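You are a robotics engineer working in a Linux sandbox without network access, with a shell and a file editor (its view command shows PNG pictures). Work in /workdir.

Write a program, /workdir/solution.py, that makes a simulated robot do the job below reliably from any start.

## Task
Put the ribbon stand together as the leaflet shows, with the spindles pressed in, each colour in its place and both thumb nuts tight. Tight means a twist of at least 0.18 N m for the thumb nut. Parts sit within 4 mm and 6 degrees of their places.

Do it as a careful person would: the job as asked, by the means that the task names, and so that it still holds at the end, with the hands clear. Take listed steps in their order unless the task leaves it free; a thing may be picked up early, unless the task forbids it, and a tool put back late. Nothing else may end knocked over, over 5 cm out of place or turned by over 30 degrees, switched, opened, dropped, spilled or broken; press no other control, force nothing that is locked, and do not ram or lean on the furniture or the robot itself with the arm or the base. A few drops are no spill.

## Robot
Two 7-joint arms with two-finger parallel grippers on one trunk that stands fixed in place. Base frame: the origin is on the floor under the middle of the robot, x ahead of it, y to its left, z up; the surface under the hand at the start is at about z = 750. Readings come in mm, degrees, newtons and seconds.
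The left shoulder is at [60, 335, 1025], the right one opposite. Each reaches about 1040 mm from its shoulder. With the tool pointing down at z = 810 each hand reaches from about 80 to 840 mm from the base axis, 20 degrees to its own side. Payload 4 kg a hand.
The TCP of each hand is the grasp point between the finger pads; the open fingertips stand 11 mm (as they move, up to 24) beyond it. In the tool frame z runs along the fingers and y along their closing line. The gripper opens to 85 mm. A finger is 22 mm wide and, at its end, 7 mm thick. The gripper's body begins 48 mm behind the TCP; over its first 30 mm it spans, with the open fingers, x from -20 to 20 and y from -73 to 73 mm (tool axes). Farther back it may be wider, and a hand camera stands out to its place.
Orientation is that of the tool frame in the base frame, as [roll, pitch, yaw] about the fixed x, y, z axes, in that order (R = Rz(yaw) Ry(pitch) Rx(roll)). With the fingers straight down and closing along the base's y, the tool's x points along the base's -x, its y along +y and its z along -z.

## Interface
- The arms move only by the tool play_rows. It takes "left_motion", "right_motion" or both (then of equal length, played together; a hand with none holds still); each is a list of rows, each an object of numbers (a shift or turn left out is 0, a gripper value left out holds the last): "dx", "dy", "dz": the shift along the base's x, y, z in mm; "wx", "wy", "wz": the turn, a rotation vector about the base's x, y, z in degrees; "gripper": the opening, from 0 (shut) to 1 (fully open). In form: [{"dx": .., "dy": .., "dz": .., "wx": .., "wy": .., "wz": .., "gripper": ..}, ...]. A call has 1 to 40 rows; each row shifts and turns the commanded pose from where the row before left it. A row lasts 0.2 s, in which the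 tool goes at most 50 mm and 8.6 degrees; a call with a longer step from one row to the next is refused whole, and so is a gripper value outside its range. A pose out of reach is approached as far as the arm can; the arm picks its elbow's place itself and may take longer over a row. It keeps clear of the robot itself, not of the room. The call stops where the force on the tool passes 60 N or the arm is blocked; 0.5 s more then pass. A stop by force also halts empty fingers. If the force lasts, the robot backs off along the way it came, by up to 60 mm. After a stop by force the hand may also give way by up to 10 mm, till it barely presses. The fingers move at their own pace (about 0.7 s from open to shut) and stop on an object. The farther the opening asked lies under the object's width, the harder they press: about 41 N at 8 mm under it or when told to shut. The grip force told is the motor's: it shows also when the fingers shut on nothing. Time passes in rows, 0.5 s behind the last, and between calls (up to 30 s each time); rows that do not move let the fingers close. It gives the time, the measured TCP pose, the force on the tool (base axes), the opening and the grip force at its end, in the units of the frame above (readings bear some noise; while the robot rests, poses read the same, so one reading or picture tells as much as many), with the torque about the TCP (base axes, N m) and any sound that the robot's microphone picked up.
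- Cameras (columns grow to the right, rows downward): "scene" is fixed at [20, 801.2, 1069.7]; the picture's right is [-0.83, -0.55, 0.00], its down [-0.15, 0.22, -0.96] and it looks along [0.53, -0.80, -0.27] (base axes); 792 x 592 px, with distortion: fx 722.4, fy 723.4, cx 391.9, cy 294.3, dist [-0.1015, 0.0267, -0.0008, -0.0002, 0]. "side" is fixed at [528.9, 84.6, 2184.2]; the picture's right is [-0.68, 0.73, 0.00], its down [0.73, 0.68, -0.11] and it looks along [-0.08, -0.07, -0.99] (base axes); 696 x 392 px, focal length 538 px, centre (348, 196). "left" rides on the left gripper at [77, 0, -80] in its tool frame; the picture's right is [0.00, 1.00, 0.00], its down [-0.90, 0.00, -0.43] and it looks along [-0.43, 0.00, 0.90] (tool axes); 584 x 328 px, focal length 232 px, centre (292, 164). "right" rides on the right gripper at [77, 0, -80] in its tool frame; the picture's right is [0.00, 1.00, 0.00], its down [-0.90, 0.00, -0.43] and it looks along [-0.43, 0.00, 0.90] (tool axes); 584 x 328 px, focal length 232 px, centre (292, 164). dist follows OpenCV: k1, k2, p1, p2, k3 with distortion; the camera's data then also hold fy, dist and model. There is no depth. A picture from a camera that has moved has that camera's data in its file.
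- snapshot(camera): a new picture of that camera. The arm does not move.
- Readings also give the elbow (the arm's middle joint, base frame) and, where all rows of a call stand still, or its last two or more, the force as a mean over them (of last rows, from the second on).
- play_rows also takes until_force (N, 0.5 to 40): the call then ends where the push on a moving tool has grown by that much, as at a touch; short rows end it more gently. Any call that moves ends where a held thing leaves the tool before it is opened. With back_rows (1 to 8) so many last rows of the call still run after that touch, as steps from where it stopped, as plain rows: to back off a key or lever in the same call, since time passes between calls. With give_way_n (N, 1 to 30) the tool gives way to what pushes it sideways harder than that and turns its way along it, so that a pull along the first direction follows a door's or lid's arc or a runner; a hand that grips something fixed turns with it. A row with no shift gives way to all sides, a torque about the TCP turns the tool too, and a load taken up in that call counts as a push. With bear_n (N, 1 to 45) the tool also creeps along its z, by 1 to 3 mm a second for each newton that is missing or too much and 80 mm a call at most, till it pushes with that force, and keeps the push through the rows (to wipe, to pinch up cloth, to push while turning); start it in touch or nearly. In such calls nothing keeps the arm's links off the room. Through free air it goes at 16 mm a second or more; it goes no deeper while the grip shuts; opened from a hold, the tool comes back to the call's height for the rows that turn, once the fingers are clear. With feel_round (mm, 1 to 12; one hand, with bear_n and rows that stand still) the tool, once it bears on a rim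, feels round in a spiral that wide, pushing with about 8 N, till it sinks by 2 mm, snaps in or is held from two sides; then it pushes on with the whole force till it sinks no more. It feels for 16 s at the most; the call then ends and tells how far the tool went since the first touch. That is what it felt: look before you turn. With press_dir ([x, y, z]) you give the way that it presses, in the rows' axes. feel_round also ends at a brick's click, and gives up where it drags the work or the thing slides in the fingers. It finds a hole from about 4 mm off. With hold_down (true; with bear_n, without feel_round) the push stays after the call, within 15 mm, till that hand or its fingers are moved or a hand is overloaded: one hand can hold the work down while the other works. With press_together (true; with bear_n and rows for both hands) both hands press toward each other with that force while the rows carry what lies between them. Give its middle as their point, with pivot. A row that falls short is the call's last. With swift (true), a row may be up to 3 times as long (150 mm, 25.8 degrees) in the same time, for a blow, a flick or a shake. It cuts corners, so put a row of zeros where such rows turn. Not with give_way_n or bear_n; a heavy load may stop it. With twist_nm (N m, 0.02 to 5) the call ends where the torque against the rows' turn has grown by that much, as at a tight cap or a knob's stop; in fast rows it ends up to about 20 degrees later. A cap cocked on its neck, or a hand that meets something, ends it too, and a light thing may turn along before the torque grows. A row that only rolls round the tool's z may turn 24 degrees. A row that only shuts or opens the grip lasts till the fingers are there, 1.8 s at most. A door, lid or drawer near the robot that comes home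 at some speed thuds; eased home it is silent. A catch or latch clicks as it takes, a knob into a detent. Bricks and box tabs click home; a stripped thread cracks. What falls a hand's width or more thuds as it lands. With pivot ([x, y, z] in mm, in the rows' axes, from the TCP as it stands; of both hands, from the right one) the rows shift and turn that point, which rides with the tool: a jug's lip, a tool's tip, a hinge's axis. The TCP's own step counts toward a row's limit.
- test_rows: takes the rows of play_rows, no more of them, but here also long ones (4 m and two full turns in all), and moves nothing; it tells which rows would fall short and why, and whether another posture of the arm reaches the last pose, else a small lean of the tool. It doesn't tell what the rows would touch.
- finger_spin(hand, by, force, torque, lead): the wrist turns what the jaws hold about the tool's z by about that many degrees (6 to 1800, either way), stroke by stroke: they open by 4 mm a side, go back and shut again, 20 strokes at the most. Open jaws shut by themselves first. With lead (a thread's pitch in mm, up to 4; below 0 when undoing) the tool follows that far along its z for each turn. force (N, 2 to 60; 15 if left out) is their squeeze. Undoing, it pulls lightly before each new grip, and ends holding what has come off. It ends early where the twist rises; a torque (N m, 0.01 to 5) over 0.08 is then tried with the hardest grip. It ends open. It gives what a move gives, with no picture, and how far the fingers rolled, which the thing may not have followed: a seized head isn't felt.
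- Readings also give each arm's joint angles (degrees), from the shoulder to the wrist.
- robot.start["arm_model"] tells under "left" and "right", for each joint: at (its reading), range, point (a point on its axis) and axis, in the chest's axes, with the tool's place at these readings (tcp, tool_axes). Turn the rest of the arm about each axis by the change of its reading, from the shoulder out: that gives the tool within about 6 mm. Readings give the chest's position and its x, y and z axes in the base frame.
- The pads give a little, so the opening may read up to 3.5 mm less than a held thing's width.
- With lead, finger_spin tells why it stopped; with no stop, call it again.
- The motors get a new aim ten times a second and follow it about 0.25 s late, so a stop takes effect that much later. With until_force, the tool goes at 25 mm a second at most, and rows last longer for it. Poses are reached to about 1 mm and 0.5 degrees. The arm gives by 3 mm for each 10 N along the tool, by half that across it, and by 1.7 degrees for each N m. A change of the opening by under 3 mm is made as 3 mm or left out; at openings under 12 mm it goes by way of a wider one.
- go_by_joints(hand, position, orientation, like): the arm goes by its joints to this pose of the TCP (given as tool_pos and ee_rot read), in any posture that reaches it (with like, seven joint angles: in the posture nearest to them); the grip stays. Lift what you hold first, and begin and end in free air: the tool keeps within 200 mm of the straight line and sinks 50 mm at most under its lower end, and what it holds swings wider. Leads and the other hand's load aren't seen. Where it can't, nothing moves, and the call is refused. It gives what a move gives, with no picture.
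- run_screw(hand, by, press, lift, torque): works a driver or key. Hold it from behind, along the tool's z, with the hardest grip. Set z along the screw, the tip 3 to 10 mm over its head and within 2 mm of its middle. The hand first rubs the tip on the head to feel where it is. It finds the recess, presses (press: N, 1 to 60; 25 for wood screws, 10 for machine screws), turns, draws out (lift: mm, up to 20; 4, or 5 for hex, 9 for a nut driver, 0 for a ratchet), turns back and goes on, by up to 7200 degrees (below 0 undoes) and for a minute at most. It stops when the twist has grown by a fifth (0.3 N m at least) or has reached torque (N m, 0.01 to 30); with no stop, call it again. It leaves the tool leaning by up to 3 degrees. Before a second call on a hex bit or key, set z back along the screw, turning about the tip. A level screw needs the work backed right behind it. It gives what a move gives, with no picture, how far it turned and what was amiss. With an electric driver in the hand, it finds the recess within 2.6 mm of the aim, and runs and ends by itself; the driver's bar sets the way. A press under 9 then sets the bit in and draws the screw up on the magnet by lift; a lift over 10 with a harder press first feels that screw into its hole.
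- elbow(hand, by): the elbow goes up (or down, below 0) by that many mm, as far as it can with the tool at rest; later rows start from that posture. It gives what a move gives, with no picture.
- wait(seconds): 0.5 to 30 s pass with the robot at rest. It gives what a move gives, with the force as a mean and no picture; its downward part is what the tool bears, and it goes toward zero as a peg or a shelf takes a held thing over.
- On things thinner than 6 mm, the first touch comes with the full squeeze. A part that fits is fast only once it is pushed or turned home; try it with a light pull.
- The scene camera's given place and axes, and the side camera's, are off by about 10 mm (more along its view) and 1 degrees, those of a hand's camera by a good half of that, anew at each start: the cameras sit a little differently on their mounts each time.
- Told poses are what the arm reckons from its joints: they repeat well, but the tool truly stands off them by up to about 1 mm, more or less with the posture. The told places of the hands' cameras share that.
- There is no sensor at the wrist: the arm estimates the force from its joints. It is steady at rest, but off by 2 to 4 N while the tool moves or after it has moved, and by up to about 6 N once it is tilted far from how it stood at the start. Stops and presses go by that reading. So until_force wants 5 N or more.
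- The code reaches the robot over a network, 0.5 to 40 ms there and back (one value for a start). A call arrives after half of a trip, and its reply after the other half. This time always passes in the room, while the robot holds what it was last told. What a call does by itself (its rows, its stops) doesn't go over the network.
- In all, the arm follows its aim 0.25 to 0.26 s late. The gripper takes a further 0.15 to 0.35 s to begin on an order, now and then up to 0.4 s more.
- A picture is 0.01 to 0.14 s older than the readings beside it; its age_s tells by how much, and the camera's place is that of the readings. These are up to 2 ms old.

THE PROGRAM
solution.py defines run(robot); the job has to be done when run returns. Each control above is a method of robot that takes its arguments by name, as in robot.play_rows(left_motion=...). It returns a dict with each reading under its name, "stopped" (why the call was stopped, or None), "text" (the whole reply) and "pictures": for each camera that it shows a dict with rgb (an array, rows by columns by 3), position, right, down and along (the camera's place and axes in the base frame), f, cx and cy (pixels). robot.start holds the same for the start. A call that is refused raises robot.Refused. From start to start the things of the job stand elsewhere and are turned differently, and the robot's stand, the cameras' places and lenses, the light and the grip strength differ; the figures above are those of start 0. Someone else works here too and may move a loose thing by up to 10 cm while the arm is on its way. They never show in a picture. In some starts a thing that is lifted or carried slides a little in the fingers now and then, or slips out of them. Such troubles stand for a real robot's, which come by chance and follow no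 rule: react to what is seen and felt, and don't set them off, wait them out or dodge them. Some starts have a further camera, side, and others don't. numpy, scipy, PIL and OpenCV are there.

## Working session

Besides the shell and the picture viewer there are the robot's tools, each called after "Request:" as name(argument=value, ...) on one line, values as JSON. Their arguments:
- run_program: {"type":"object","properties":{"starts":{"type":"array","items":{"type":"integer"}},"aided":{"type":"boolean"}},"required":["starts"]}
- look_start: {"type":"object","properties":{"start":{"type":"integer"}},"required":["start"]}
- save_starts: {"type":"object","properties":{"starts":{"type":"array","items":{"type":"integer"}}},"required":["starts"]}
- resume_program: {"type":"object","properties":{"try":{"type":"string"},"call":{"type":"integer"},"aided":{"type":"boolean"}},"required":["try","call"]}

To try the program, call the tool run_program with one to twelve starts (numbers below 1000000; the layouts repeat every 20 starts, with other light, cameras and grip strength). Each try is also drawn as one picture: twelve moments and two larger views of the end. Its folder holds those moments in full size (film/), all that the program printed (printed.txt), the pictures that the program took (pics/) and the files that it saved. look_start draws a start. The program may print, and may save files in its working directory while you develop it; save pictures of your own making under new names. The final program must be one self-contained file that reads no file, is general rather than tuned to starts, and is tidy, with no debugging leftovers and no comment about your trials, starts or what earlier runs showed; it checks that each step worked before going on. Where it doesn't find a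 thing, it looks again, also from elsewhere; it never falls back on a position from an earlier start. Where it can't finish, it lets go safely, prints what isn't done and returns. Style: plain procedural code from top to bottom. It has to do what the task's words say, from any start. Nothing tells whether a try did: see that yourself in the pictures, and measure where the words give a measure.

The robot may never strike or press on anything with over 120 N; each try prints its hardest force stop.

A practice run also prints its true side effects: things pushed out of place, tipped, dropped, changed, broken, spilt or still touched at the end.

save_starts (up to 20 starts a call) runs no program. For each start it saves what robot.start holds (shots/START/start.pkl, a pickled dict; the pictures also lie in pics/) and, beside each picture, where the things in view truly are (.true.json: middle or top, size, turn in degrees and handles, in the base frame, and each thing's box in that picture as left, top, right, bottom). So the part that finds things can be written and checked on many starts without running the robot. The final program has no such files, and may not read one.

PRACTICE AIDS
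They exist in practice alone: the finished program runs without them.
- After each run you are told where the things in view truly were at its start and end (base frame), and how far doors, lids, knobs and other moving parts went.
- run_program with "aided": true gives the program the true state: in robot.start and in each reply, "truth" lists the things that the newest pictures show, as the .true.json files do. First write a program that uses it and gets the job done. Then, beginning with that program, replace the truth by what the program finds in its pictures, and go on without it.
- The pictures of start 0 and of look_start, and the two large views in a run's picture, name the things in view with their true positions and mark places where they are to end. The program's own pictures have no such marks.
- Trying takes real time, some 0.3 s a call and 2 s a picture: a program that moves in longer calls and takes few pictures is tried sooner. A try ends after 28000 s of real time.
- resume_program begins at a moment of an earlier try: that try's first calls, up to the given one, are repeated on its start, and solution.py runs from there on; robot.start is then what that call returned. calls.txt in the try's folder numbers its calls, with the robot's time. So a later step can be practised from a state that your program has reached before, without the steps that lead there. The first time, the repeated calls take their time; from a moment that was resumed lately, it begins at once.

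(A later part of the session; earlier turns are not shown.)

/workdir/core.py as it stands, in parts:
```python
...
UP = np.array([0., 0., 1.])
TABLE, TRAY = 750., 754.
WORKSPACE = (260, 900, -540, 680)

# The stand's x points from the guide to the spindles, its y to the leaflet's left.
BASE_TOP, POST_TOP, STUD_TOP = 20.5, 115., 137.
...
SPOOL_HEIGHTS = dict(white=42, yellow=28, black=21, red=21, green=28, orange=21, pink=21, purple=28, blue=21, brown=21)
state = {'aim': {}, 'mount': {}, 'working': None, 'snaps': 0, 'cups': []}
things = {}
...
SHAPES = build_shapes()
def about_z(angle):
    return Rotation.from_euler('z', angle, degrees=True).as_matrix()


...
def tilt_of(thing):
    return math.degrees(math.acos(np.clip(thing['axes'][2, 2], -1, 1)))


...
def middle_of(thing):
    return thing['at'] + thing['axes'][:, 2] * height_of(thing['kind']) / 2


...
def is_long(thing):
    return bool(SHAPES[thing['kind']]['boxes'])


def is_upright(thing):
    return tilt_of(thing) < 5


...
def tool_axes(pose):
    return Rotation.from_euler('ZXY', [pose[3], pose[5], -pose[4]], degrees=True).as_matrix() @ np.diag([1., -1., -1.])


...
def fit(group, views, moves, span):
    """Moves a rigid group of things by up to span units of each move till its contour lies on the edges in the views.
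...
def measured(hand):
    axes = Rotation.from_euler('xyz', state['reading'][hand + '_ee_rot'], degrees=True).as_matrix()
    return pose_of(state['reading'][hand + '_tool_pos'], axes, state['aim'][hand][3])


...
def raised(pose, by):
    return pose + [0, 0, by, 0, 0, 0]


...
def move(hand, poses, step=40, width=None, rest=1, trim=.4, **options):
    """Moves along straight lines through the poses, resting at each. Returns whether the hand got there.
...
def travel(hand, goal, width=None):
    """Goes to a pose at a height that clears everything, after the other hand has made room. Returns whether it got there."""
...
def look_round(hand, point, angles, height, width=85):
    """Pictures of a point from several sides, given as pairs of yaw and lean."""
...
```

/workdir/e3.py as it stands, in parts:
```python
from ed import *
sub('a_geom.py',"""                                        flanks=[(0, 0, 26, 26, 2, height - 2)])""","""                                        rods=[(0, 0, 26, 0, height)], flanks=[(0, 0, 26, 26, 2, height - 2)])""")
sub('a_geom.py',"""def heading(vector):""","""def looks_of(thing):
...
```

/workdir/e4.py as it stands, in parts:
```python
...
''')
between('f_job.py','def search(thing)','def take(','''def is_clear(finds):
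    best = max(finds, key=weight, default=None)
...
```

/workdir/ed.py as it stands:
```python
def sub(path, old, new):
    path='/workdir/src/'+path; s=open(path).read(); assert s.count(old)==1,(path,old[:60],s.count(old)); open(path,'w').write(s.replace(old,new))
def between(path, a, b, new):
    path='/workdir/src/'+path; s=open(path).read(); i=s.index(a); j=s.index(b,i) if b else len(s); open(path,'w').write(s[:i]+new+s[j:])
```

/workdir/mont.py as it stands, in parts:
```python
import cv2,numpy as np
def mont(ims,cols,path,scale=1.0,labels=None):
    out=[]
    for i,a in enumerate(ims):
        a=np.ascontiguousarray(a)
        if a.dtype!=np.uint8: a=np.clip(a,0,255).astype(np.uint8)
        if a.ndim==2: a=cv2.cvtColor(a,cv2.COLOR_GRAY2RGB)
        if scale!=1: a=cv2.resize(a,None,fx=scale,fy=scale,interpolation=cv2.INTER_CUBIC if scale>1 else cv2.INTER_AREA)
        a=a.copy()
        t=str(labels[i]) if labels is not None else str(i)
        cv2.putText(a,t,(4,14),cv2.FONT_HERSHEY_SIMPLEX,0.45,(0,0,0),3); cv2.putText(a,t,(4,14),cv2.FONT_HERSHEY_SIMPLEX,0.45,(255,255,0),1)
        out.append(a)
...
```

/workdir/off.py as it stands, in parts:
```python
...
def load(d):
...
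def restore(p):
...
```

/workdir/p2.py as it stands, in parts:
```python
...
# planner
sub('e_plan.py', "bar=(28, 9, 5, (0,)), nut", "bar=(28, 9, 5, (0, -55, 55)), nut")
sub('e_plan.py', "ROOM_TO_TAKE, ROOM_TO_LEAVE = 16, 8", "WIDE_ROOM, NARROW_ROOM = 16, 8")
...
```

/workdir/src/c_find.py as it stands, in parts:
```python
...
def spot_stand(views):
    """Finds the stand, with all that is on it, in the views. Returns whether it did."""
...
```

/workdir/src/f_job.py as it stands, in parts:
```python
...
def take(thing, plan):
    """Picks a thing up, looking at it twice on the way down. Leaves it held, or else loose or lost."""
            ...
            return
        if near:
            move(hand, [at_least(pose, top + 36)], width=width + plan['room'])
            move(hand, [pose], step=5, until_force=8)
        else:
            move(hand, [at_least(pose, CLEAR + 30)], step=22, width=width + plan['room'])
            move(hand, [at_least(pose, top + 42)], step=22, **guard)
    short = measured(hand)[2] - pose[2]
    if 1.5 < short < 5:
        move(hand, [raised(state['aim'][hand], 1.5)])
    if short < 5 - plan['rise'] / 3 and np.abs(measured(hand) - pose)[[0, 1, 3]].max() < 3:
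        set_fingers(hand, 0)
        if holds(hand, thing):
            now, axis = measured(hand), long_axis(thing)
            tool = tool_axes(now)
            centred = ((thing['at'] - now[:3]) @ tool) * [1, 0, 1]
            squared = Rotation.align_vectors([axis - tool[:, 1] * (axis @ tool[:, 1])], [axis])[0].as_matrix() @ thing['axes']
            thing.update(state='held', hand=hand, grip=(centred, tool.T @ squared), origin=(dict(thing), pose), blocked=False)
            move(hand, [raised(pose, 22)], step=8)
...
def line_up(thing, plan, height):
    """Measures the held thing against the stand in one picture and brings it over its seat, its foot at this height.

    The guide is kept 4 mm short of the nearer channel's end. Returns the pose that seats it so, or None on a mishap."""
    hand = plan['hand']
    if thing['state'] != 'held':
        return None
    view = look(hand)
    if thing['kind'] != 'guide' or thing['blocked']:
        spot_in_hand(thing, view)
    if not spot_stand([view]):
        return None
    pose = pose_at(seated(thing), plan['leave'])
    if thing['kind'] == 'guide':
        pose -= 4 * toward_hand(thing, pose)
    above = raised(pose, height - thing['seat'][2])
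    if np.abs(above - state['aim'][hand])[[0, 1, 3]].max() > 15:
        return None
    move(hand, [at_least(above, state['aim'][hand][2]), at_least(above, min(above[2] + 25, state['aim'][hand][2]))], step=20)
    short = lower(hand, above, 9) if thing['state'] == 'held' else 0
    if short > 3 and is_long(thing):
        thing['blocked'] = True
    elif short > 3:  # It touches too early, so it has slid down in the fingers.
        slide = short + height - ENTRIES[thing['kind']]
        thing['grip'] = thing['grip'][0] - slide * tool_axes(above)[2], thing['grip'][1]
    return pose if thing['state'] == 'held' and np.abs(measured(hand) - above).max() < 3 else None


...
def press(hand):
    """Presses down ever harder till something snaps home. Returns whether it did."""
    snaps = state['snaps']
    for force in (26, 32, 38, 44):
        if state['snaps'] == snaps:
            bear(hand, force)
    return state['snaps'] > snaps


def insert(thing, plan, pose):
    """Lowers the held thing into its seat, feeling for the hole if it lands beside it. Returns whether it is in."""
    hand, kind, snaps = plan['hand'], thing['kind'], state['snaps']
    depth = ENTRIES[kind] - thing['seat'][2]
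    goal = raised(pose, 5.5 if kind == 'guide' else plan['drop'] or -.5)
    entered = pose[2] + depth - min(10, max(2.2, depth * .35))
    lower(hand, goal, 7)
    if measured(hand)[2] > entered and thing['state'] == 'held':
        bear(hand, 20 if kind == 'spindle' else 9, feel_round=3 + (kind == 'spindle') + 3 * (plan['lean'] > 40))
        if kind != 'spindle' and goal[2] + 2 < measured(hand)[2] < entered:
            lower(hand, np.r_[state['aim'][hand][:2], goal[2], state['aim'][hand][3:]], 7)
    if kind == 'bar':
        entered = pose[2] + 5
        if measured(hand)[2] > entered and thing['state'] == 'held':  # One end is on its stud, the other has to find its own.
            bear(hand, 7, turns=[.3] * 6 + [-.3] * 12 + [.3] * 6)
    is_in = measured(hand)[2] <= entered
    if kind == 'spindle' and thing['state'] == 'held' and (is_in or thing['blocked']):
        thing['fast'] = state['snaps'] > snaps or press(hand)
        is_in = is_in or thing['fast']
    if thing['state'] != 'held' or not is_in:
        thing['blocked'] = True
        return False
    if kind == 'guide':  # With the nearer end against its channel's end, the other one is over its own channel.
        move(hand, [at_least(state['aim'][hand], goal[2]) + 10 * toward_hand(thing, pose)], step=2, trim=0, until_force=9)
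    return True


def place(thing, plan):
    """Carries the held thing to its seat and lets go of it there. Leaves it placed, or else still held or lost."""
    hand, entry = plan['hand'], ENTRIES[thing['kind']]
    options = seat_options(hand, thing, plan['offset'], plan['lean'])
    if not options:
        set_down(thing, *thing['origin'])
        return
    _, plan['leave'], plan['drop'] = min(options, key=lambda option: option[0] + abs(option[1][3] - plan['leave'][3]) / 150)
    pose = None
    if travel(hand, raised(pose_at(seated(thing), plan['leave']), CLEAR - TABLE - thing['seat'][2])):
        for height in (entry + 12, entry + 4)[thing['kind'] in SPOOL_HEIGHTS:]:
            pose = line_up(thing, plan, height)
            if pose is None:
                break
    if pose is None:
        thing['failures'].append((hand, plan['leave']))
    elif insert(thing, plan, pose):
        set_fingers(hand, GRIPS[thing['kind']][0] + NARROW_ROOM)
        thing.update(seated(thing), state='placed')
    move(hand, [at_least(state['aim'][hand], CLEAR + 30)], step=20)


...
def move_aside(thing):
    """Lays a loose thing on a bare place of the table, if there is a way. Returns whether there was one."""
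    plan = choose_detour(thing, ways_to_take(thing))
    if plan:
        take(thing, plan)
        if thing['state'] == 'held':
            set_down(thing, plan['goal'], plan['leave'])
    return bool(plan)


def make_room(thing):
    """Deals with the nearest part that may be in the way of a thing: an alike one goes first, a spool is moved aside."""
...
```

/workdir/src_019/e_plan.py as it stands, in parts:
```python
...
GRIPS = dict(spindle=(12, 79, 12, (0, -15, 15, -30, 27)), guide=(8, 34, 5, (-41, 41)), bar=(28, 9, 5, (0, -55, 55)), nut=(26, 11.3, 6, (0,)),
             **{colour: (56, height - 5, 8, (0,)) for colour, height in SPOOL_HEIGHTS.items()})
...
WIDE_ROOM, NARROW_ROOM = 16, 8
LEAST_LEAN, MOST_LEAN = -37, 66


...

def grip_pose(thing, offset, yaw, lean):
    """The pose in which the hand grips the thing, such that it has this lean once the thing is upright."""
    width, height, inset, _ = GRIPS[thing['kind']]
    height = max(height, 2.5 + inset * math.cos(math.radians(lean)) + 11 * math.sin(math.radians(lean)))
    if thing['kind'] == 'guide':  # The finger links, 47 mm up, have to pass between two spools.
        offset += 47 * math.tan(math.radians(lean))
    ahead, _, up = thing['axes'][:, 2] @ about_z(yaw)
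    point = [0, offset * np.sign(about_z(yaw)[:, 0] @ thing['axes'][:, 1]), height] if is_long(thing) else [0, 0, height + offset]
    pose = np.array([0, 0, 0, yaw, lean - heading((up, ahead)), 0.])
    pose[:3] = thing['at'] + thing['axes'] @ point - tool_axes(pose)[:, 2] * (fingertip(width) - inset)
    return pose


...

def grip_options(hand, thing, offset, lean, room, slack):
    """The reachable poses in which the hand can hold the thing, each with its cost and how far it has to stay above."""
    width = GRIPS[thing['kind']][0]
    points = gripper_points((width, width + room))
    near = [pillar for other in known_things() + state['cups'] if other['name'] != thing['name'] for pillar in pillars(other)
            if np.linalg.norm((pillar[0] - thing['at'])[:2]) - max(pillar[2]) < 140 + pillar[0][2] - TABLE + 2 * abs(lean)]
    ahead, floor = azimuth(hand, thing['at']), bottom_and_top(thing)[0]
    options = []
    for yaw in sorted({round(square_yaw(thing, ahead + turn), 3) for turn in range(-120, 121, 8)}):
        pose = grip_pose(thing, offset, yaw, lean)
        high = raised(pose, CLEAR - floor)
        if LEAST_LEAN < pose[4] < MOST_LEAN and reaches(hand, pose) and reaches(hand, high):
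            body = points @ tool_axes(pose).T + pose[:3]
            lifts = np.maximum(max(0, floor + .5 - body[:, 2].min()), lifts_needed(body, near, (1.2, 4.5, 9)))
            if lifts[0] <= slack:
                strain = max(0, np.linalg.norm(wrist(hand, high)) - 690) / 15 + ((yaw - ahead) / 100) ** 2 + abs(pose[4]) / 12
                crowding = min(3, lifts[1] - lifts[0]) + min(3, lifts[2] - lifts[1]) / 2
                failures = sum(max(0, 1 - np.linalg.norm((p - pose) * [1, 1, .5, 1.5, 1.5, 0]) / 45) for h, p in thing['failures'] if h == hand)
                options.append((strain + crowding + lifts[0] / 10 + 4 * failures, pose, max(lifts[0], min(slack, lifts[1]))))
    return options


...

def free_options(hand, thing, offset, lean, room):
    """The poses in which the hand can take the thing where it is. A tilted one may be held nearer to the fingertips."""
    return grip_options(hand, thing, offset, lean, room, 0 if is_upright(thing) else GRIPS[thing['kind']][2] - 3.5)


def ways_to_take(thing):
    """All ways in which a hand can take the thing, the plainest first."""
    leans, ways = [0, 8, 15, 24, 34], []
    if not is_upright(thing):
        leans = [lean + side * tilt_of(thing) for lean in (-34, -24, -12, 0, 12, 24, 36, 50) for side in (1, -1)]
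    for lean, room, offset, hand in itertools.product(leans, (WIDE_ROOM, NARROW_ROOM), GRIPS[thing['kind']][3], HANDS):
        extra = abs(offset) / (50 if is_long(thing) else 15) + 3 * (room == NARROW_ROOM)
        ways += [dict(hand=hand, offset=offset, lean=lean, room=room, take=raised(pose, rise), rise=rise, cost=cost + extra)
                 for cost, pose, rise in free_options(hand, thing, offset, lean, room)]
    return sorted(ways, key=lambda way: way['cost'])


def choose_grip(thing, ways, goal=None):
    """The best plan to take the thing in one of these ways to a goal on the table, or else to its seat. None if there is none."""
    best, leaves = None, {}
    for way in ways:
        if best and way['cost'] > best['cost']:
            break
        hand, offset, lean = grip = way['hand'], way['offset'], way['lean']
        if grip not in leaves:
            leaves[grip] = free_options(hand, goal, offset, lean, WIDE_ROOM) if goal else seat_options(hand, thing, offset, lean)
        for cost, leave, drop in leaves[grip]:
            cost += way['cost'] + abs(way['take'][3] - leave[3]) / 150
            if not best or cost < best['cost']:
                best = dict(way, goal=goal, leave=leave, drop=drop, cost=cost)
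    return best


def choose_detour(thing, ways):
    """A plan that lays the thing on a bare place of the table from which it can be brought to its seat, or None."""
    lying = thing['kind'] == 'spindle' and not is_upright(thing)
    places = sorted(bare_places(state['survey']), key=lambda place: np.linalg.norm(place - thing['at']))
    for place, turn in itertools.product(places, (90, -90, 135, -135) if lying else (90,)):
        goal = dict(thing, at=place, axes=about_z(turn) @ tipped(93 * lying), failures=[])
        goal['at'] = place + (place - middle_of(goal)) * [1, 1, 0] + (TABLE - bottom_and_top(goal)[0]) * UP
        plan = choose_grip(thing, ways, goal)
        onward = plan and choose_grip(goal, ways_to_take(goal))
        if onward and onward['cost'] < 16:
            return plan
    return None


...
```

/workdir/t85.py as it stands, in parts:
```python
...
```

```bash
cd /workdir && cat > e5.py <<'E'
from ed import *
sub('e_plan.py','''def grip_pose(thing''','''def overlap(thing, lean):
    """How far the lowest corner of the fingertips lies below the gripped point."""
    return GRIPS[thing['kind']][2] * math.cos(math.radians(lean)) + 11 * abs(math.sin(math.radians(lean)))


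def grip_pose(thing''')
sub('e_plan.py',"""    height = max(height, 2.5 + inset * math.cos(math.radians(lean)) + 11 * math.sin(math.radians(lean)))
""","""    height = max(height, 2.5 + overlap(thing, lean))
""")
sub('e_plan.py','''def grip_options(hand, thing, offset, lean, room, slack):
    """The reachable poses in which the hand can hold the thing, each with its cost and how far it has to stay above."""
''','''def grip_options(hand, thing, offset, lean, room, slack=0):
    """The reachable poses in which the hand can hold the thing, each with its cost and how far it has to stay above.

    It may stay above by the slack, or as far as the fingertips still get hold of a tilted thing."""
''')
sub('e_plan.py',"""            if lifts[0] <= slack:
""","""            if lifts[0] <= (slack if is_upright(thing) else overlap(thing, pose[4]) - 3.5):
""")
sub('e_plan.py',"""                options.append((strain + crowding + lifts[0] / 10 + 4 * failures, pose, max(lifts[0], min(slack, lifts[1]))))
""","""                shortfall = lifts[0] / 10 + 1.5 * max(0, lifts[0] - slack - 8.5)
                options.append((strain + crowding + shortfall + 4 * failures, pose, max(lifts[0], min(slack, lifts[1]))))
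""")
between('e_plan.py','def free_options','def ways_to_take','')
sub('e_plan.py',"in free_options(hand, thing, offset, lean, room)]","in grip_options(hand, thing, offset, lean, room)]")
sub('e_plan.py',"free_options(hand, goal, offset, lean, WIDE_ROOM)","grip_options(hand, goal, offset, lean, WIDE_ROOM)")
sub('e_plan.py',"onward['cost'] < 16","onward['cost'] < FAIR_COST")
sub('e_plan.py',"LEAST_LEAN, MOST_LEAN = -37, 66\n","LEAST_LEAN, STEEP_LEAN, MOST_LEAN = -37, 40, 66\nFAIR_COST = 16\n")
sub('f_job.py',"""    if 1.5 < short < 5:
        move(hand, [raised(state['aim'][hand], 1.5)])
    if short < 5 - plan['rise'] / 3 and np.abs""","""    if 1.5 < short < 5:
        move(hand, [raised(state['aim'][hand], 1)])
    if short < min(5, overlap(thing, pose[4]) - plan['rise'] - 1.5) and np.abs""")
sub('f_job.py',"""            if plan:
                take(thing, plan)
            elif not (move_aside(thing) or make_room(thing)):
                thing['state'] = 'lost'
""","""            if (not plan or plan['cost'] > FAIR_COST) and move_aside(thing):
                plan = None
            elif plan:
                take(thing, plan)
            elif not make_room(thing):
                thing['state'] = 'lost'
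""")
sub('f_job.py',"""    if not spot_stand([view]):
        return None
    pose = pose_at""","""    if not spot_stand([view]) and plan['lean'] < STEEP_LEAN:
        return None
    pose = pose_at""")
sub('f_job.py',"3 * (plan['lean'] > 40)","3 * (plan['lean'] > STEEP_LEAN)")
sub('f_job.py',"""    pose = None
    if travel(""","""    pose = None
    if plan['lean'] > STEEP_LEAN:  # Over the seat, the camera will look past most of the stand.
        spot_stand(look_round(hand, things['stand']['at'] + 20 * UP, [(plan['leave'][3], 15)], 990, width=None))
    if thing['state'] == 'held' and travel(""")
sub('f_job.py',"""    snaps = state['snaps']
    for force in (26, 32, 38, 44):
        if state['snaps'] == snaps:
""","""    snaps, height = state['snaps'], measured(hand)[2]
    for force in (26, 32, 38, 44):
        if state['snaps'] == snaps and measured(hand)[2] > height - 12:
""")
E
python e5.py && ./build.sh && python t85.py | head -12; sed -n '/^def spot_in_hand/,/^def calibrate/p' src/c_find.py; cat t71.py t72.py | head -60
```

```text
[491.95 162.47 777.12] lost [ 0.42 -0.91 -0.  ] [('left', array([532.63,  81.37, 848.25, -36.22,   0.  ,   0.  ]))]
50
left 27 78 16 [-65.17 -12.  ] 9.8 5.9
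left 15 78 16 [-65.17 -12.  ] 9.8 6.6
right 27 78 16 [-65.17 -12.  ] 9.8 7.1
left 0 66 16 [-65.17 -24.  ] 11.1 7.2
right 15 78 16 [-65.17 -12.  ] 9.8 7.7
left 15 66 16 [-65.17 -24.  ] 11.2 8.3
right 0 66 16 [-65.17 -24.  ] 11.1 8.4
right 15 -66 16 [114.83  24.  ] 11.2 8.6
right 0 -66 16 [114.83  24.  ] 11.1 8.7
left 27 78 8 [-65.17 -12.  ] 9.8 8.9
def spot_in_hand(thing, view):
    """Measures how a held thing sits between the fingers. Its height and tilt are only changed if it clearly slid."""
    tool = tool_axes(view['pose'])
    arm = thing['at'] - view['pose'][:3] - tool[:, 2] * 12
    size = max(60, np.linalg.norm(SHAPES[thing['kind']]['edges'][:, :3], axis=1).max())
    level = [np.r_[np.cross(tool[:, 1], UP), 0, 0, 0]]
    sliding = [np.r_[np.cross(tool[:, 1], arm), tool[:, 1]] / size, np.r_[UP, 0, 0, 0]]
    sideways = [np.r_[tool[:, 1], 0, 0, 0], np.r_[np.cross(UP, arm), UP] / size / 2][:1 + is_long(thing)]
    kept, slid = dict(thing), dict(thing)
    for trial, moves, span in ((kept, level, 4), (slid, level + sliding, 8)):
        fit([trial], [view], moves, span)
        trial['quality'], trial['seen'] = fit([trial], [view], moves + sideways, 1)
    tilt = math.degrees(Rotation.from_matrix(slid['axes'].T @ kept['axes']).magnitude())
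    changed = abs(slid['at'][2] - kept['at'][2]) > 2.5 or tilt > 2.5
    gain = (slid['quality'] * slid['seen'] - kept['quality'] * kept['seen']) / max(1, slid['seen'], kept['seen'])
    best = slid if changed and gain > (.03 if thing['blocked'] else .15) else kept
    if best['quality'] > .35:
        thing.update(at=best['at'], axes=best['axes'], grip=((best['at'] - view['pose'][:3]) @ tool, tool.T @ best['axes']))
    return best['quality'] > .35


def calibrate(hand, views):
from off import *
for d in sorted(glob.glob('runs/017_*')+glob.glob('runs/016_*')):
    s=load(d); out=[]; seen={}
    for i,p in enumerate(s):
        if p['tag']!='line_up': continue
        v=restore(p); h=[t for t in things.values() if t['state']=='held']
        if not h or h[0]['kind']!='spindle': continue
        t=h[0]; tool=tool_axes(v['pose']); level=[np.r_[np.cross(tool[:,1],UP),0,0,0]]; res=[]
        upper=np.vstack([ring(0,0,z,7) for z in (85,124)])[:,:3]@t['axes'].T+t['at']
        v=dict(v,free=np.maximum(v['free'],1-left_free(v,[upper])))
        fit([t],[v],level,4)
        for sl in range(-6,31,3):
            x=dict(t,at=t['at']-t['axes'][:,2]*sl)
            fit([x],[v],level,2 if 0 else 0)
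            q,n=fit([x],[v],level+[np.r_[x['axes'][:,2],0,0,0],np.r_[tool[:,1],0,0,0]],0)
            res.append((q,n,t['at'][2]-x['at'][2],(x['at']-t['at'])@level[0][:3]))
        b=max(res,key=lambda r:r[0]*r[1])
        out.append(f"l{v['pose'][4]:.0f} {res[2][0]*res[2][1]:.0f}/{res[2][1]} s{res[2][2]:.0f}"+(f" BEST {b[0]*b[1]:.0f}/{b[1]} s{b[2]:.0f} x{b[3]:.1f}" if abs(b[2]-res[2][2])>1.5 else ''))
    print(d[-3:],' | '.join(out[:6]))
from off import *
ims=[];lab=[]
for d,idx in (('114',(10,11,13)),('113',(10,15,20,21)),('104',(12,13)),('111',(10,15)),('119',(10,))):
    s=load('runs/017_start'+d)
    for i in idx:
        v=restore(s[i]); t=[t for t in things.values() if t['state']=='held'][0]
        im=draw(v,[t],3)[130*3:,258*3:326*3]
        ims.append(im); lab.append(f'{d}#{i}')
mont(ims,6,'v/a.png',1,lab)
```

```bash
cd /workdir && cp core.py core_old.py && cat > e6.py <<'E'
from ed import *
between('c_find.py','def spot_in_hand','def calibrate','''def fit_in_hand(thing, view, swing, may_slide):
    """A copy of a held thing, swung by an angle about the fingers' closing line and then fitted to the view."""
    tool = tool_axes(view['pose'])
    pinch, turn = view['pose'][:3] + tool[:, 2] * 12, Rotation.from_rotvec(tool[:, 1] * swing, degrees=True).as_matrix()
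    arm = turn @ (thing['at'] - pinch)
    trial = dict(thing, at=pinch + arm, axes=turn @ thing['axes'])
    size = max(60, np.linalg.norm(SHAPES[thing['kind']]['edges'][:, :3], axis=1).max())
    level, rising = np.r_[np.cross(tool[:, 1], UP), 0, 0, 0], np.r_[UP, 0, 0, 0]
    moves = [level, np.r_[np.cross(tool[:, 1], arm), tool[:, 1]] / size, rising] if may_slide else [level if view['pose'][4] < STEEP_LEAN else rising]
    sideways = [np.r_[tool[:, 1], 0, 0, 0], np.r_[np.cross(UP, arm), UP] / size / 2][:1 + is_long(thing)]
    fit([trial], [view], moves, 8 if may_slide else 4)
    trial['quality'], trial['seen'] = fit([trial], [view], moves + sideways, 1)
    return dict(trial, grip=((trial['at'] - view['pose'][:3]) @ tool, tool.T @ trial['axes']))


def spot_in_hand(thing, view):
    """Measures how a held thing sits between the fingers. It is only taken to have slid or swung if that fits clearly better."""
    thing['state'] = 'lost'
    best = kept = fit_in_hand(thing, view, 0, False)
    swings = np.arange(-21, 22, 7) if kept['quality'] < .35 or thing['blocked'] else [0]
    slid = max((fit_in_hand(thing, view, swing, True) for swing in swings), key=lambda trial: trial['quality'] * trial['seen'])
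    tilt = math.degrees(Rotation.from_matrix(slid['axes'].T @ kept['axes']).magnitude())
    gain = (slid['quality'] * slid['seen'] - kept['quality'] * kept['seen']) / max(1, slid['seen'], kept['seen'])
    if (abs(slid['at'][2] - kept['at'][2]) > 2.5 or tilt > 2.5) and gain > (.05 if thing['blocked'] else .15):
        best = slid
    thing.update(best if best['quality'] > .35 else {}, state='held')
    return best['quality'] > .35


''')
sub('e_plan.py',"LEAST_LEAN, STEEP_LEAN, MOST_LEAN = -37, 40, 66\n","")
sub('a_geom.py',"WORKSPACE = (260, 900, -540, 680)\n","WORKSPACE = (260, 900, -540, 680)\nLEAST_LEAN, STEEP_LEAN, MOST_LEAN = -37, 40, 66\n")
E
python e6.py && ./build.sh && cat > t86.py <<'E'
from off import *
import core_old,copy,sys
for d in sorted(glob.glob('runs/019_*')):
    s=load(d)
    for i,p in enumerate(s):
        if p['tag']!='line_up': continue
        v=restore(p); h=[t for t in things.values() if t['state']=='held']
        if not h: continue
        t=h[0]; T=[x for x in p['truth'] if t['kind'] in x['name']]
        if not T: continue
        x=min(T,key=lambda x:np.linalg.norm(x['centre']-middle_of(t))); tool=tool_axes(v['pose']); R=about_z(v['pose'][3])
        e=lambda t:f"{((middle_of(t)-x['centre'])@R).round(1)} t{tilt_of(t):.0f}"
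        out=f"{d[-2:]}#{i} {t['kind'][:3]} l{v['pose'][4]:.0f} b{int(t['blocked'])} T{x['tilt']} in {e(t)}"
        core_old.things.clear(); core_old.things.update(copy.deepcopy(things)); o=core_old.things[t['name']]
        r=core_old.spot_in_hand(o,v); out+=f" | old {int(r)} {e(o)}"
        r=spot_in_hand(t,v); out+=f" | new {int(r)} {e(t)} q{t['quality']:.2f}"
        if np.linalg.norm(o['at']-t['at'])>.5 or not r or v['pose'][4]>40: print(out)
E
python t86.py
```

```text
80#25 spi l-0 b0 T0 in [ 3.  -0.2 10.8] t0 | old 1 [ 3.8 -0.2 10.8] t0 | new 1 [ 0.  -0.1  3. ] t1 q0.66
80#26 spi l-0 b0 T1 in [ 4.2  0.3 -0.7] t0 | old 1 [ 1.1  0.4 -0.7] t0 | new 1 [ 0.4  0.4 -0.7] t0 q0.60
80#27 spi l-0 b0 T1 in [ 0.2  0.5 -0.4] t0 | old 1 [-0.8  0.4 -0.4] t0 | new 1 [-1.6  0.5 -0.4] t0 q0.69
80#78 spi l59 b0 T0 in [-0.7 -0.3  3.6] t0 | old 1 [-2.5  0.5  3.6] t0 | new 1 [-0.7  0.4  0.9] t0 q0.52
80#79 spi l59 b0 T0 in [-2.2  0.6  2.9] t0 | old 1 [-2.4  0.5  2.9] t0 | new 1 [-2.2  0.5  2.7] t0 q0.59
82#31 spi l60 b0 T0 in [-0.3  0.4  0.3] t0 | old 1 [-0.  -0.1  0.3] t0 | new 1 [-0.3 -0.1  0.5] t0 q0.70
82#32 spi l60 b0 T0 in [-0.5  0.4  0.2] t0 | old 1 [-0.5  0.4  0.2] t0 | new 1 [-0.5  0.4  0.1] t0 q0.70
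82#44 spi l59 b0 T0 in [-0.5  0.2  0.5] t0 | old 1 [-0.7 -0.   0.5] t0 | new 1 [-0.5 -0.   0.3] t0 q0.56
82#45 spi l59 b0 T0 in [ 0.   0.3 -0.4] t0 | old 1 [ 0.2  0.3 -0.4] t0 | new 1 [ 0.   0.2 -0.3] t0 q0.66
85#16 spi l0 b0 T12 in [ 7.5 -0.6 16.5] t0 | old 0 [ 7.5 -0.6 16.5] t0 | new 1 [-0.2 -0.8 11.5] t6 q0.48
85#17 spi l-0 b0 T13 in [ 8.6 -0.4 -0.4] t0 | old 0 [ 8.6 -0.4 -0.4] t0 | new 1 [-1.6 -1.2 -2.8] t13 q0.75
85#18 spi l-0 b0 T13 in [ 9.2 -0.8 -0.3] t0 | old 0 [ 9.2 -0.8 -0.3] t0 | new 1 [-1.7 -1.6 -3.4] t13 q0.78
87#16 spi l0 b0 T14 in [11.8  0.4 30.3] t0 | old 0 [11.8  0.4 30.3] t0 | new 0 [11.8  0.4 30.3] t0 q0.56
87#17 spi l0 b0 T16 in [13.9 -0.5  0.3] t0 | old 0 [13.9 -0.5  0.3] t0 | new 1 [-0.8 -0.5 -1.9] t16 q0.73
87#18 spi l0 b0 T16 in [13.5  0.   0.6] t0 | old 0 [13.5  0.   0.6] t0 | new 1 [0.9 0.1 1.9] t17 q0.78
87#30 spi l59 b0 T3 in [-2.3 -0.5  5.2] t0 | old 1 [-6.3 -0.2  5.2] t0 | new 1 [-0.5 -0.4  1.9] t4 q0.65
87#31 spi l59 b0 T3 in [-6.4  0.2  5.9] t0 | old 1 [-6.4  0.1  5.9] t0 | new 1 [-0.9  0.1  3.4] t4 q0.65
87#32 spi l58 b1 T4 in [-5.2  0.2  3.2] t0 | old 0 [-5.2  0.2  3.2] t0 | new 1 [-2.4  0.3 -3.5] t17 q0.43
87#33 spi l58 b1 T4 in [-5.4 -0.1  2.7] t0 | old 0 [-5.4 -0.1  2.7] t0 | new 1 [ 0.5  0.1 -0. ] t4 q0.62
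87#51 spi l59 b0 T0 in [-0.1  0.3  3.6] t0 | old 1 [-2.3  0.7  3.6] t0 | new 1 [-0.1  0.5  0.5] t0 q0.61
87#52 spi l59 b0 T0 in [-1.9  0.4  4.1] t0 | old 1 [-1.8  0.3  4.1] t0 | new 1 [-1.9  0.3  4.2] t0 q0.51
87#62 spi l55 b0 T1 in [ 2.1 -0.6 -1.2] t0 | old 1 [ 1.7 -0.8 -1.2] t0 | new 1 [ 3.3 -0.7  1.1] t2 q0.74
87#63 spi l55 b0 T1 in [ 2.1 -0.8 -1.5] t0 | old 1 [ 2.1 -0.8 -1.5] t0 | new 1 [ 2.1 -0.8 -1.1] t0 q0.59
87#64 spi l55 b1 T6 in [ 4.8 -0.1 -2.9] t0 | old 1 [ 4.6 -0.1 -2. ] t3 | new 1 [ 1.6  0.1 -2. ] t6 q0.76
87#65 spi l58 b1 T3 in [ 4.6 -0.2 -1.4] t0 | old 1 [ 1.2 -0.1 -1. ] t3 | new 1 [ 4.6 -0.3 -1.3] t0 q0.65
88#32 spi l60 b0 T2 in [ 2.6 -0.8  7.5] t0 | old 1 [-1.5 -1.5  7.5] t0 | new 1 [ 0.5 -1.   2.1] t1 q0.78
88#33 spi l59 b0 T3 in [-1.9 -1.3  7.6] t2 | old 1 [-1.6 -1.1  7.6] t2 | new 1 [-1.9 -1.2  8.2] t2 q0.66
88#34 spi l58 b0 T4 in [-1.2 -0.7  7.5] t2 | old 1 [-1.3 -0.7  7.5] t2 | new 1 [-1.2 -0.7  7.5] t2 q0.64
88#35 spi l59 b0 T2 in [-1.1 -0.3  8.1] t1 | old 1 [-1.  -0.2  8.1] t1 | new 1 [-1.1 -0.4  9.1] t1 q0.61
88#36 spi l60 b0 T1 in [-1.  -0.6  7.7] t0 | old 1 [-1.2 -0.4  7.7] t0 | new 1 [ 0.8 -0.5  1.2] t2 q0.75
88#37 spi l60 b0 T2 in [-1.5 -0.2  7. ] t0 | old 1 [-1.7 -0.2  7. ] t0 | new 1 [-1.5 -0.2  6.8] t0 q0.67
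88#38 spi l60 b0 T1 in [-1.7  0.3  7.7] t0 | old 1 [-1.8  0.2  7.7] t0 | new 1 [-1.7  0.3  7.5] t0 q0.62
88#39 spi l60 b0 T1 in [-1.8  0.2  7.5] t0 | old 1 [-1.7  0.2  7.5] t0 | new 1 [-1.8 -0.2  8.7] t0 q0.63
93#19 spi l24 b1 T1 in [ 1.1 -0.8 14. ] t0 | old 1 [ 1.3 -0.8 14. ] t0 | new 1 [ 3.9 -0.7  9.6] t4 q0.67
93#29 spi l58 b0 T0 in [-0.4 -0.1  0.6] t0 | old 1 [ 0.3 -0.   0.6] t0 | new 1 [-0.4 -0.1  1.8] t0 q0.71
93#30 spi l58 b0 T0 in [0.7 0.4 1. ] t0 | old 1 [0.7 0.4 1. ] t0 | new 1 [0.7 0.4 0.9] t0 q0.78
99#27 spi l0 b0 T0 in [-0.9 -0.4  7.6] t0 | old 1 [ 2.1 -0.5  7.6] t0 | new 1 [-0.2 -0.6  0.5] t0 q0.76
99#28 spi l0 b0 T0 in [1.9 0.3 7.6] t0 | old 1 [0.3 0.4 7.6] t0 | new 1 [-1.5  0.2 -0.2] t1 q0.78
```

```bash
cd /workdir && cat > t87.py <<'E'
from off import *
import core_old,copy,sys,collections
S=collections.defaultdict(list)
for d in sorted(glob.glob(sys.argv[1])):
    s=load(d)
    for i,p in enumerate(s):
        if p['tag']!='line_up': continue
        v=restore(p); h=[t for t in things.values() if t['state']=='held']
        if not h or h[0]['kind']=='guide': continue
        t=h[0]; t.setdefault('blocked',False); t0=dict(t); R=about_z(v['pose'][3])
        T=[x for x in p['truth'] or [] if t['kind'] in x['name']]
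        core_old.things.clear(); core_old.things.update(copy.deepcopy(things)); o=core_old.things[t['name']]
        r0=core_old.spot_in_hand(o,v); r=spot_in_hand(t,v)
        k=t['kind'] if t['kind'] not in SPOOL_HEIGHTS else 'spool'
        f=lambda t:f"{((t['at']-t0['at'])@R).round(1)} t{tilt_of(t):.0f}"
        tr=''
        if T:
            x=min(T,key=lambda x:np.linalg.norm(x['centre']-middle_of(t))); S[k].append(np.r_[(middle_of(o)-x['centre'])@R,(middle_of(t)-x['centre'])@R]); tr=(x['centre']-middle_of(t0))@R
        if np.linalg.norm(o['at']-t['at'])>.8 or not r: print(f"{d[-3:]}#{i} {t['name']} l{v['pose'][4]:.0f} b{int(t['blocked'])} old {int(r0)} {f(o)} new {int(r)} {f(t)} q{t['quality']:.2f} n{t.get('seen')}",tr)
for k,a in S.items(): a=np.array(a); print(k,len(a),'mean',a.mean(0),'sd',a.std(0),'max',np.abs(a).max(0))
E
(python t87.py 'runs/016_*' > /tmp/a.txt 2>&1 & python t87.py 'runs/017_*' > /tmp/b.txt 2>&1; wait); cat /tmp/a.txt /tmp/b.txt
```

```text
t61#52 bar l0 b0 old 1 [ 0.5 -0.3  0. ] t0 new 1 [-1.7 -0.2 -2.7] t0 q0.78 n120 [-0.29 -0.52 -0.1 ]
t61#53 bar l-0 b0 old 1 [-0.  0.  0.] t0 new 1 [-2.2  0.1 -2.6] t1 q0.80 n120 [-0.64 -0.21  0.3 ]
t61#57 bar l-0 b0 old 1 [ 0.3  0.1 -0. ] t0 new 1 [-1.8 -0.2 -2.7] t1 q0.78 n120 [-0.21 -0.2  -0.6 ]
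t67#54 bar l-0 b0 old 1 [ 2.1  0.3 -0. ] t0 new 1 [-0.3  0.1 -3.3] t1 q0.79 n117 [-0.28  0.15 -3.2 ]
t67#55 bar l-0 b0 old 1 [0.1 0.2 0. ] t0 new 1 [-2.4 -0.2 -3.3] t1 q0.79 n117 [-2.14 -1.01 -2.9 ]
t67#61 bar l0 b1 old 1 [ 0.6 -0.1  0. ] t0 new 1 [-1.1  0.3 -0.6] t4 q0.69 n93 [ 0.05 -0.34 -0.2 ]
t67#62 bar l0 b1 old 1 [-0.5  0.   0. ] t0 new 1 [-3.5  0.2 -2.2] t6 q0.70 n91 [-0.58 -0.21 -0.2 ]
t72#68 bar l-0 b1 old 1 [-0.5 -0.   0.3] t4 new 1 [-2.4  0.1 -1.1] t7 q0.69 n94 [-1.65 -0.06  0.5 ]
t72#75 bar l0 b1 old 1 [-0.7 -0.   0. ] t0 new 1 [-2.4  0.1 -1.4] t6 q0.73 n96 [-2.19  0.47  0.4 ]
t72#76 bar l-0 b1 old 1 [ 0.2 -0.   0.1] t3 new 1 [-1.7  0.1 -1.4] t6 q0.74 n94 [-1.07  0.02 -0.21]
t72#77 bar l3 b1 old 1 [-0.5  0.1  0. ] t0 new 1 [-2.6  0.1 -1.8] t6 q0.70 n93 [-1.7  -0.07  0.03]
t72#78 bar l3 b1 old 1 [-0.3 -0.1  0. ] t0 new 1 [-0.6  0.1 -0.8] t3 q0.65 n94 [-1.36  0.76  0.33]
t72#84 bar l-0 b1 old 1 [-0.6 -0.1  0. ] t0 new 1 [-2.3  0.1 -1.2] t6 q0.70 n94 [-1.95  0.56  0.7 ]
t72#85 bar l-0 b1 old 1 [ 0.  0. -0.] t0 new 1 [-1.7  0.2 -1.1] t7 q0.71 n94 [-0.85  0.5   0.8 ]
t72#86 bar l-0 b1 old 1 [0.3 0.1 0.4] t3 new 1 [-1.8  0.1 -1.2] t7 q0.72 n94 [-1.59  0.45  0.6 ]
t72#87 bar l3 b1 old 1 [-0.5  0.1 -0. ] t0 new 1 [-2.   0.1 -1.6] t4 q0.69 n93 [-2.1   0.31  0.19]
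t72#88 bar l3 b1 old 1 [-0.1 -0.1  0. ] t0 new 1 [-2.3  0.  -1.9] t7 q0.68 n93 [-1.77 -0.16 -0.4 ]
t72#89 bar l3 b1 old 1 [0.3 0.2 0. ] t0 new 1 [-2.2  0.1 -2. ] t7 q0.68 n93 [-0.98  0.63 -0.3 ]
t72#95 bar l0 b1 old 1 [-0.7 -0.2 -0. ] t0 new 1 [-2.2  0.1 -1. ] t5 q0.72 n96 [-1.83  0.43  0.5 ]
t72#96 bar l0 b1 old 1 [0.  0.2 0. ] t0 new 1 [-0.8  0.3 -0.5] t5 q0.70 n95 [-0.83  0.52  0.5 ]
t72#97 bar l-0 b1 old 1 [-0.  0. -0.] t0 new 1 [-1.8  0.1 -1.1] t6 q0.71 n96 [-0.69  0.05  0.4 ]
t72#98 bar l-0 b1 old 1 [-0.  0. -0.] t0 new 1 [-1.7  0.1 -1.1] t6 q0.70 n96 [-0.71  0.7   0.4 ]
t72#99 bar l-0 b1 old 1 [ 0. -0. -0.] t0 new 1 [-1.7  0.1 -1.1] t6 q0.70 n96 [-1.13  0.07  0.1 ]
t72#100 bar l-1 b1 old 1 [ 0.1 -0.   0.4] t4 new 1 [-1.7  0.  -1. ] t7 q0.69 n96 [-1.46  0.05  0.5 ]
t72#101 bar l3 b1 old 1 [-0.7  0.  -0. ] t0 new 1 [-2.6  0.1 -1.8] t7 q0.71 n93 [-1.2   0.05 -0.  ]
t72#102 bar l3 b1 old 1 [ 0.3  0.2 -0. ] t0 new 1 [-1.9  0.  -1.8] t7 q0.68 n94 [-1.24 -0.01 -0.2 ]
t73#118 bar l5 b1 old 1 [-1.3 -0.2 -3.2] t4 new 1 [-0.5 -0.2 -5.5] t6 q0.73 n89 [ 0.17 -0.45 -3.84]
t73#119 bar l8 b1 old 1 [ 0.4 -0.3  0. ] t0 new 1 [ 1.   0.1 -2.5] t3 q0.68 n89 [ 0.52 -0.51 -1.  ]
bar 76 mean [ 0.63  0.04  0.07  0.16  0.07 -0.58] sd [0.85 0.46 0.62 0.82 0.44 0.88] max [2.36 1.19 3.2  2.22 1.19 2.89]
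111#16 spindle 2 l15 b0 old 1 [ 1.2 -0.1  0. ] t0 new 1 [ 0.4 -0.1 -3.6] t0 q0.75 n42 
111#20 spindle 3 l0 b0 old 1 [ 0.6  0.5 -0. ] t0 new 1 [-0.9  0.6 -0. ] t0 q0.49 n74 
111#21 spindle 3 l0 b0 old 1 [-0.6 -0.   0. ] t0 new 1 [-2.5  0.1 -2.6] t0 q0.68 n74 
111#70 bar l0 b0 old 1 [ 0.7 -0.4 -0. ] t0 new 1 [-1.9 -0.2 -2.6] t0 q0.86 n121 
113#15 spindle 2 l8 b0 old 1 [ 0.6  0.  -0. ] t0 new 1 [-1.7  0.1 -4.8] t1 q0.73 n64 
113#20 spindle 3 l-0 b0 old 1 [0.7 0.3 0. ] t0 new 1 [-2.1  0.3 -7. ] t1 q0.66 n72 
113#22 spindle 3 l0 b1 old 1 [-2.5 -0.2  0. ] t1 new 1 [-7.  -0.2 -5. ] t4 q0.70 n69 
113#23 spindle 3 l-0 b1 old 1 [-0.7  0.4  0. ] t0 new 1 [-2.9  0.1 -4.8] t0 q0.60 n74 
114#11 spindle 1 l-0 b0 old 0 [0. 0. 0.] t0 new 1 [-1.3  0.2 -6. ] t1 q0.50 n76 
114#12 spindle 1 l0 b0 old 0 [0. 0. 0.] t0 new 1 [-1.4 -0.1 -0. ] t0 q0.41 n77 
114#15 spindle 1 l0 b0 old 1 [ 0.1 -0.3  0. ] t0 new 1 [-2.9  0.2 -7.1] t1 q0.61 n74 
114#17 spindle 1 l0 b0 old 1 [-0.1  0.1  0. ] t0 new 1 [-3.5  0.6 -6.8] t1 q0.66 n72 
114#18 spindle 1 l0 b0 old 0 [0. 0. 0.] t0 new 1 [-2.9  0.4 -8.2] t1 q0.56 n73 
114#19 spindle 1 l0 b0 old 1 [-2.5  0.2 -5.3] t1 new 1 [-4.   0.5 -9.4] t2 q0.60 n74 
114#20 spindle 1 l-0 b0 old 1 [ 0.4  0.  -0. ] t0 new 1 [-2.5  0.5 -8.7] t1 q0.69 n74 
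114#21 spindle 1 l0 b0 old 1 [ 0.7 -0.2  0. ] t0 new 1 [-3.3  0.3 -8.8] t1 q0.68 n73 
114#22 spindle 1 l0 b0 old 1 [-2.4  0.2 -5.4] t0 new 1 [-0.4  0.2  0. ] t0 q0.45 n76 
114#23 spindle 1 l0 b0 old 1 [ 1.2  0.  -0. ] t0 new 1 [-2.   0.2 -8.1] t1 q0.61 n72 
114#25 spindle 1 l0 b0 old 1 [-4.   0.4 -6. ] t2 new 1 [-0.9  0.6  0. ] t0 q0.46 n77 
114#27 spindle 1 l0 b0 old 1 [-3.   0.1 -6.2] t0 new 1 [-0.5  0.4 -0. ] t0 q0.41 n76 
114#29 spindle 1 l-2 b0 old 1 [-0.2  0.1  0. ] t0 new 1 [-2.7  0.2 -4.6] t1 q0.69 n76 
115#24 spindle 3 l15 b0 old 1 [-0.5  0.1  0. ] t0 new 1 [-1.3  0.7 -3.2] t1 q0.72 n48 
117#11 spindle 1 l-0 b0 old 1 [ 0. -0.  0.] t0 new 1 [-1.3 -0.1  0. ] t0 q0.59 n74 
119#11 spindle 1 l0 b0 old 1 [-0.1 -0.1 -0. ] t0 new 1 [-0.9 -0.1 -0. ] t0 q0.66 n75 
```

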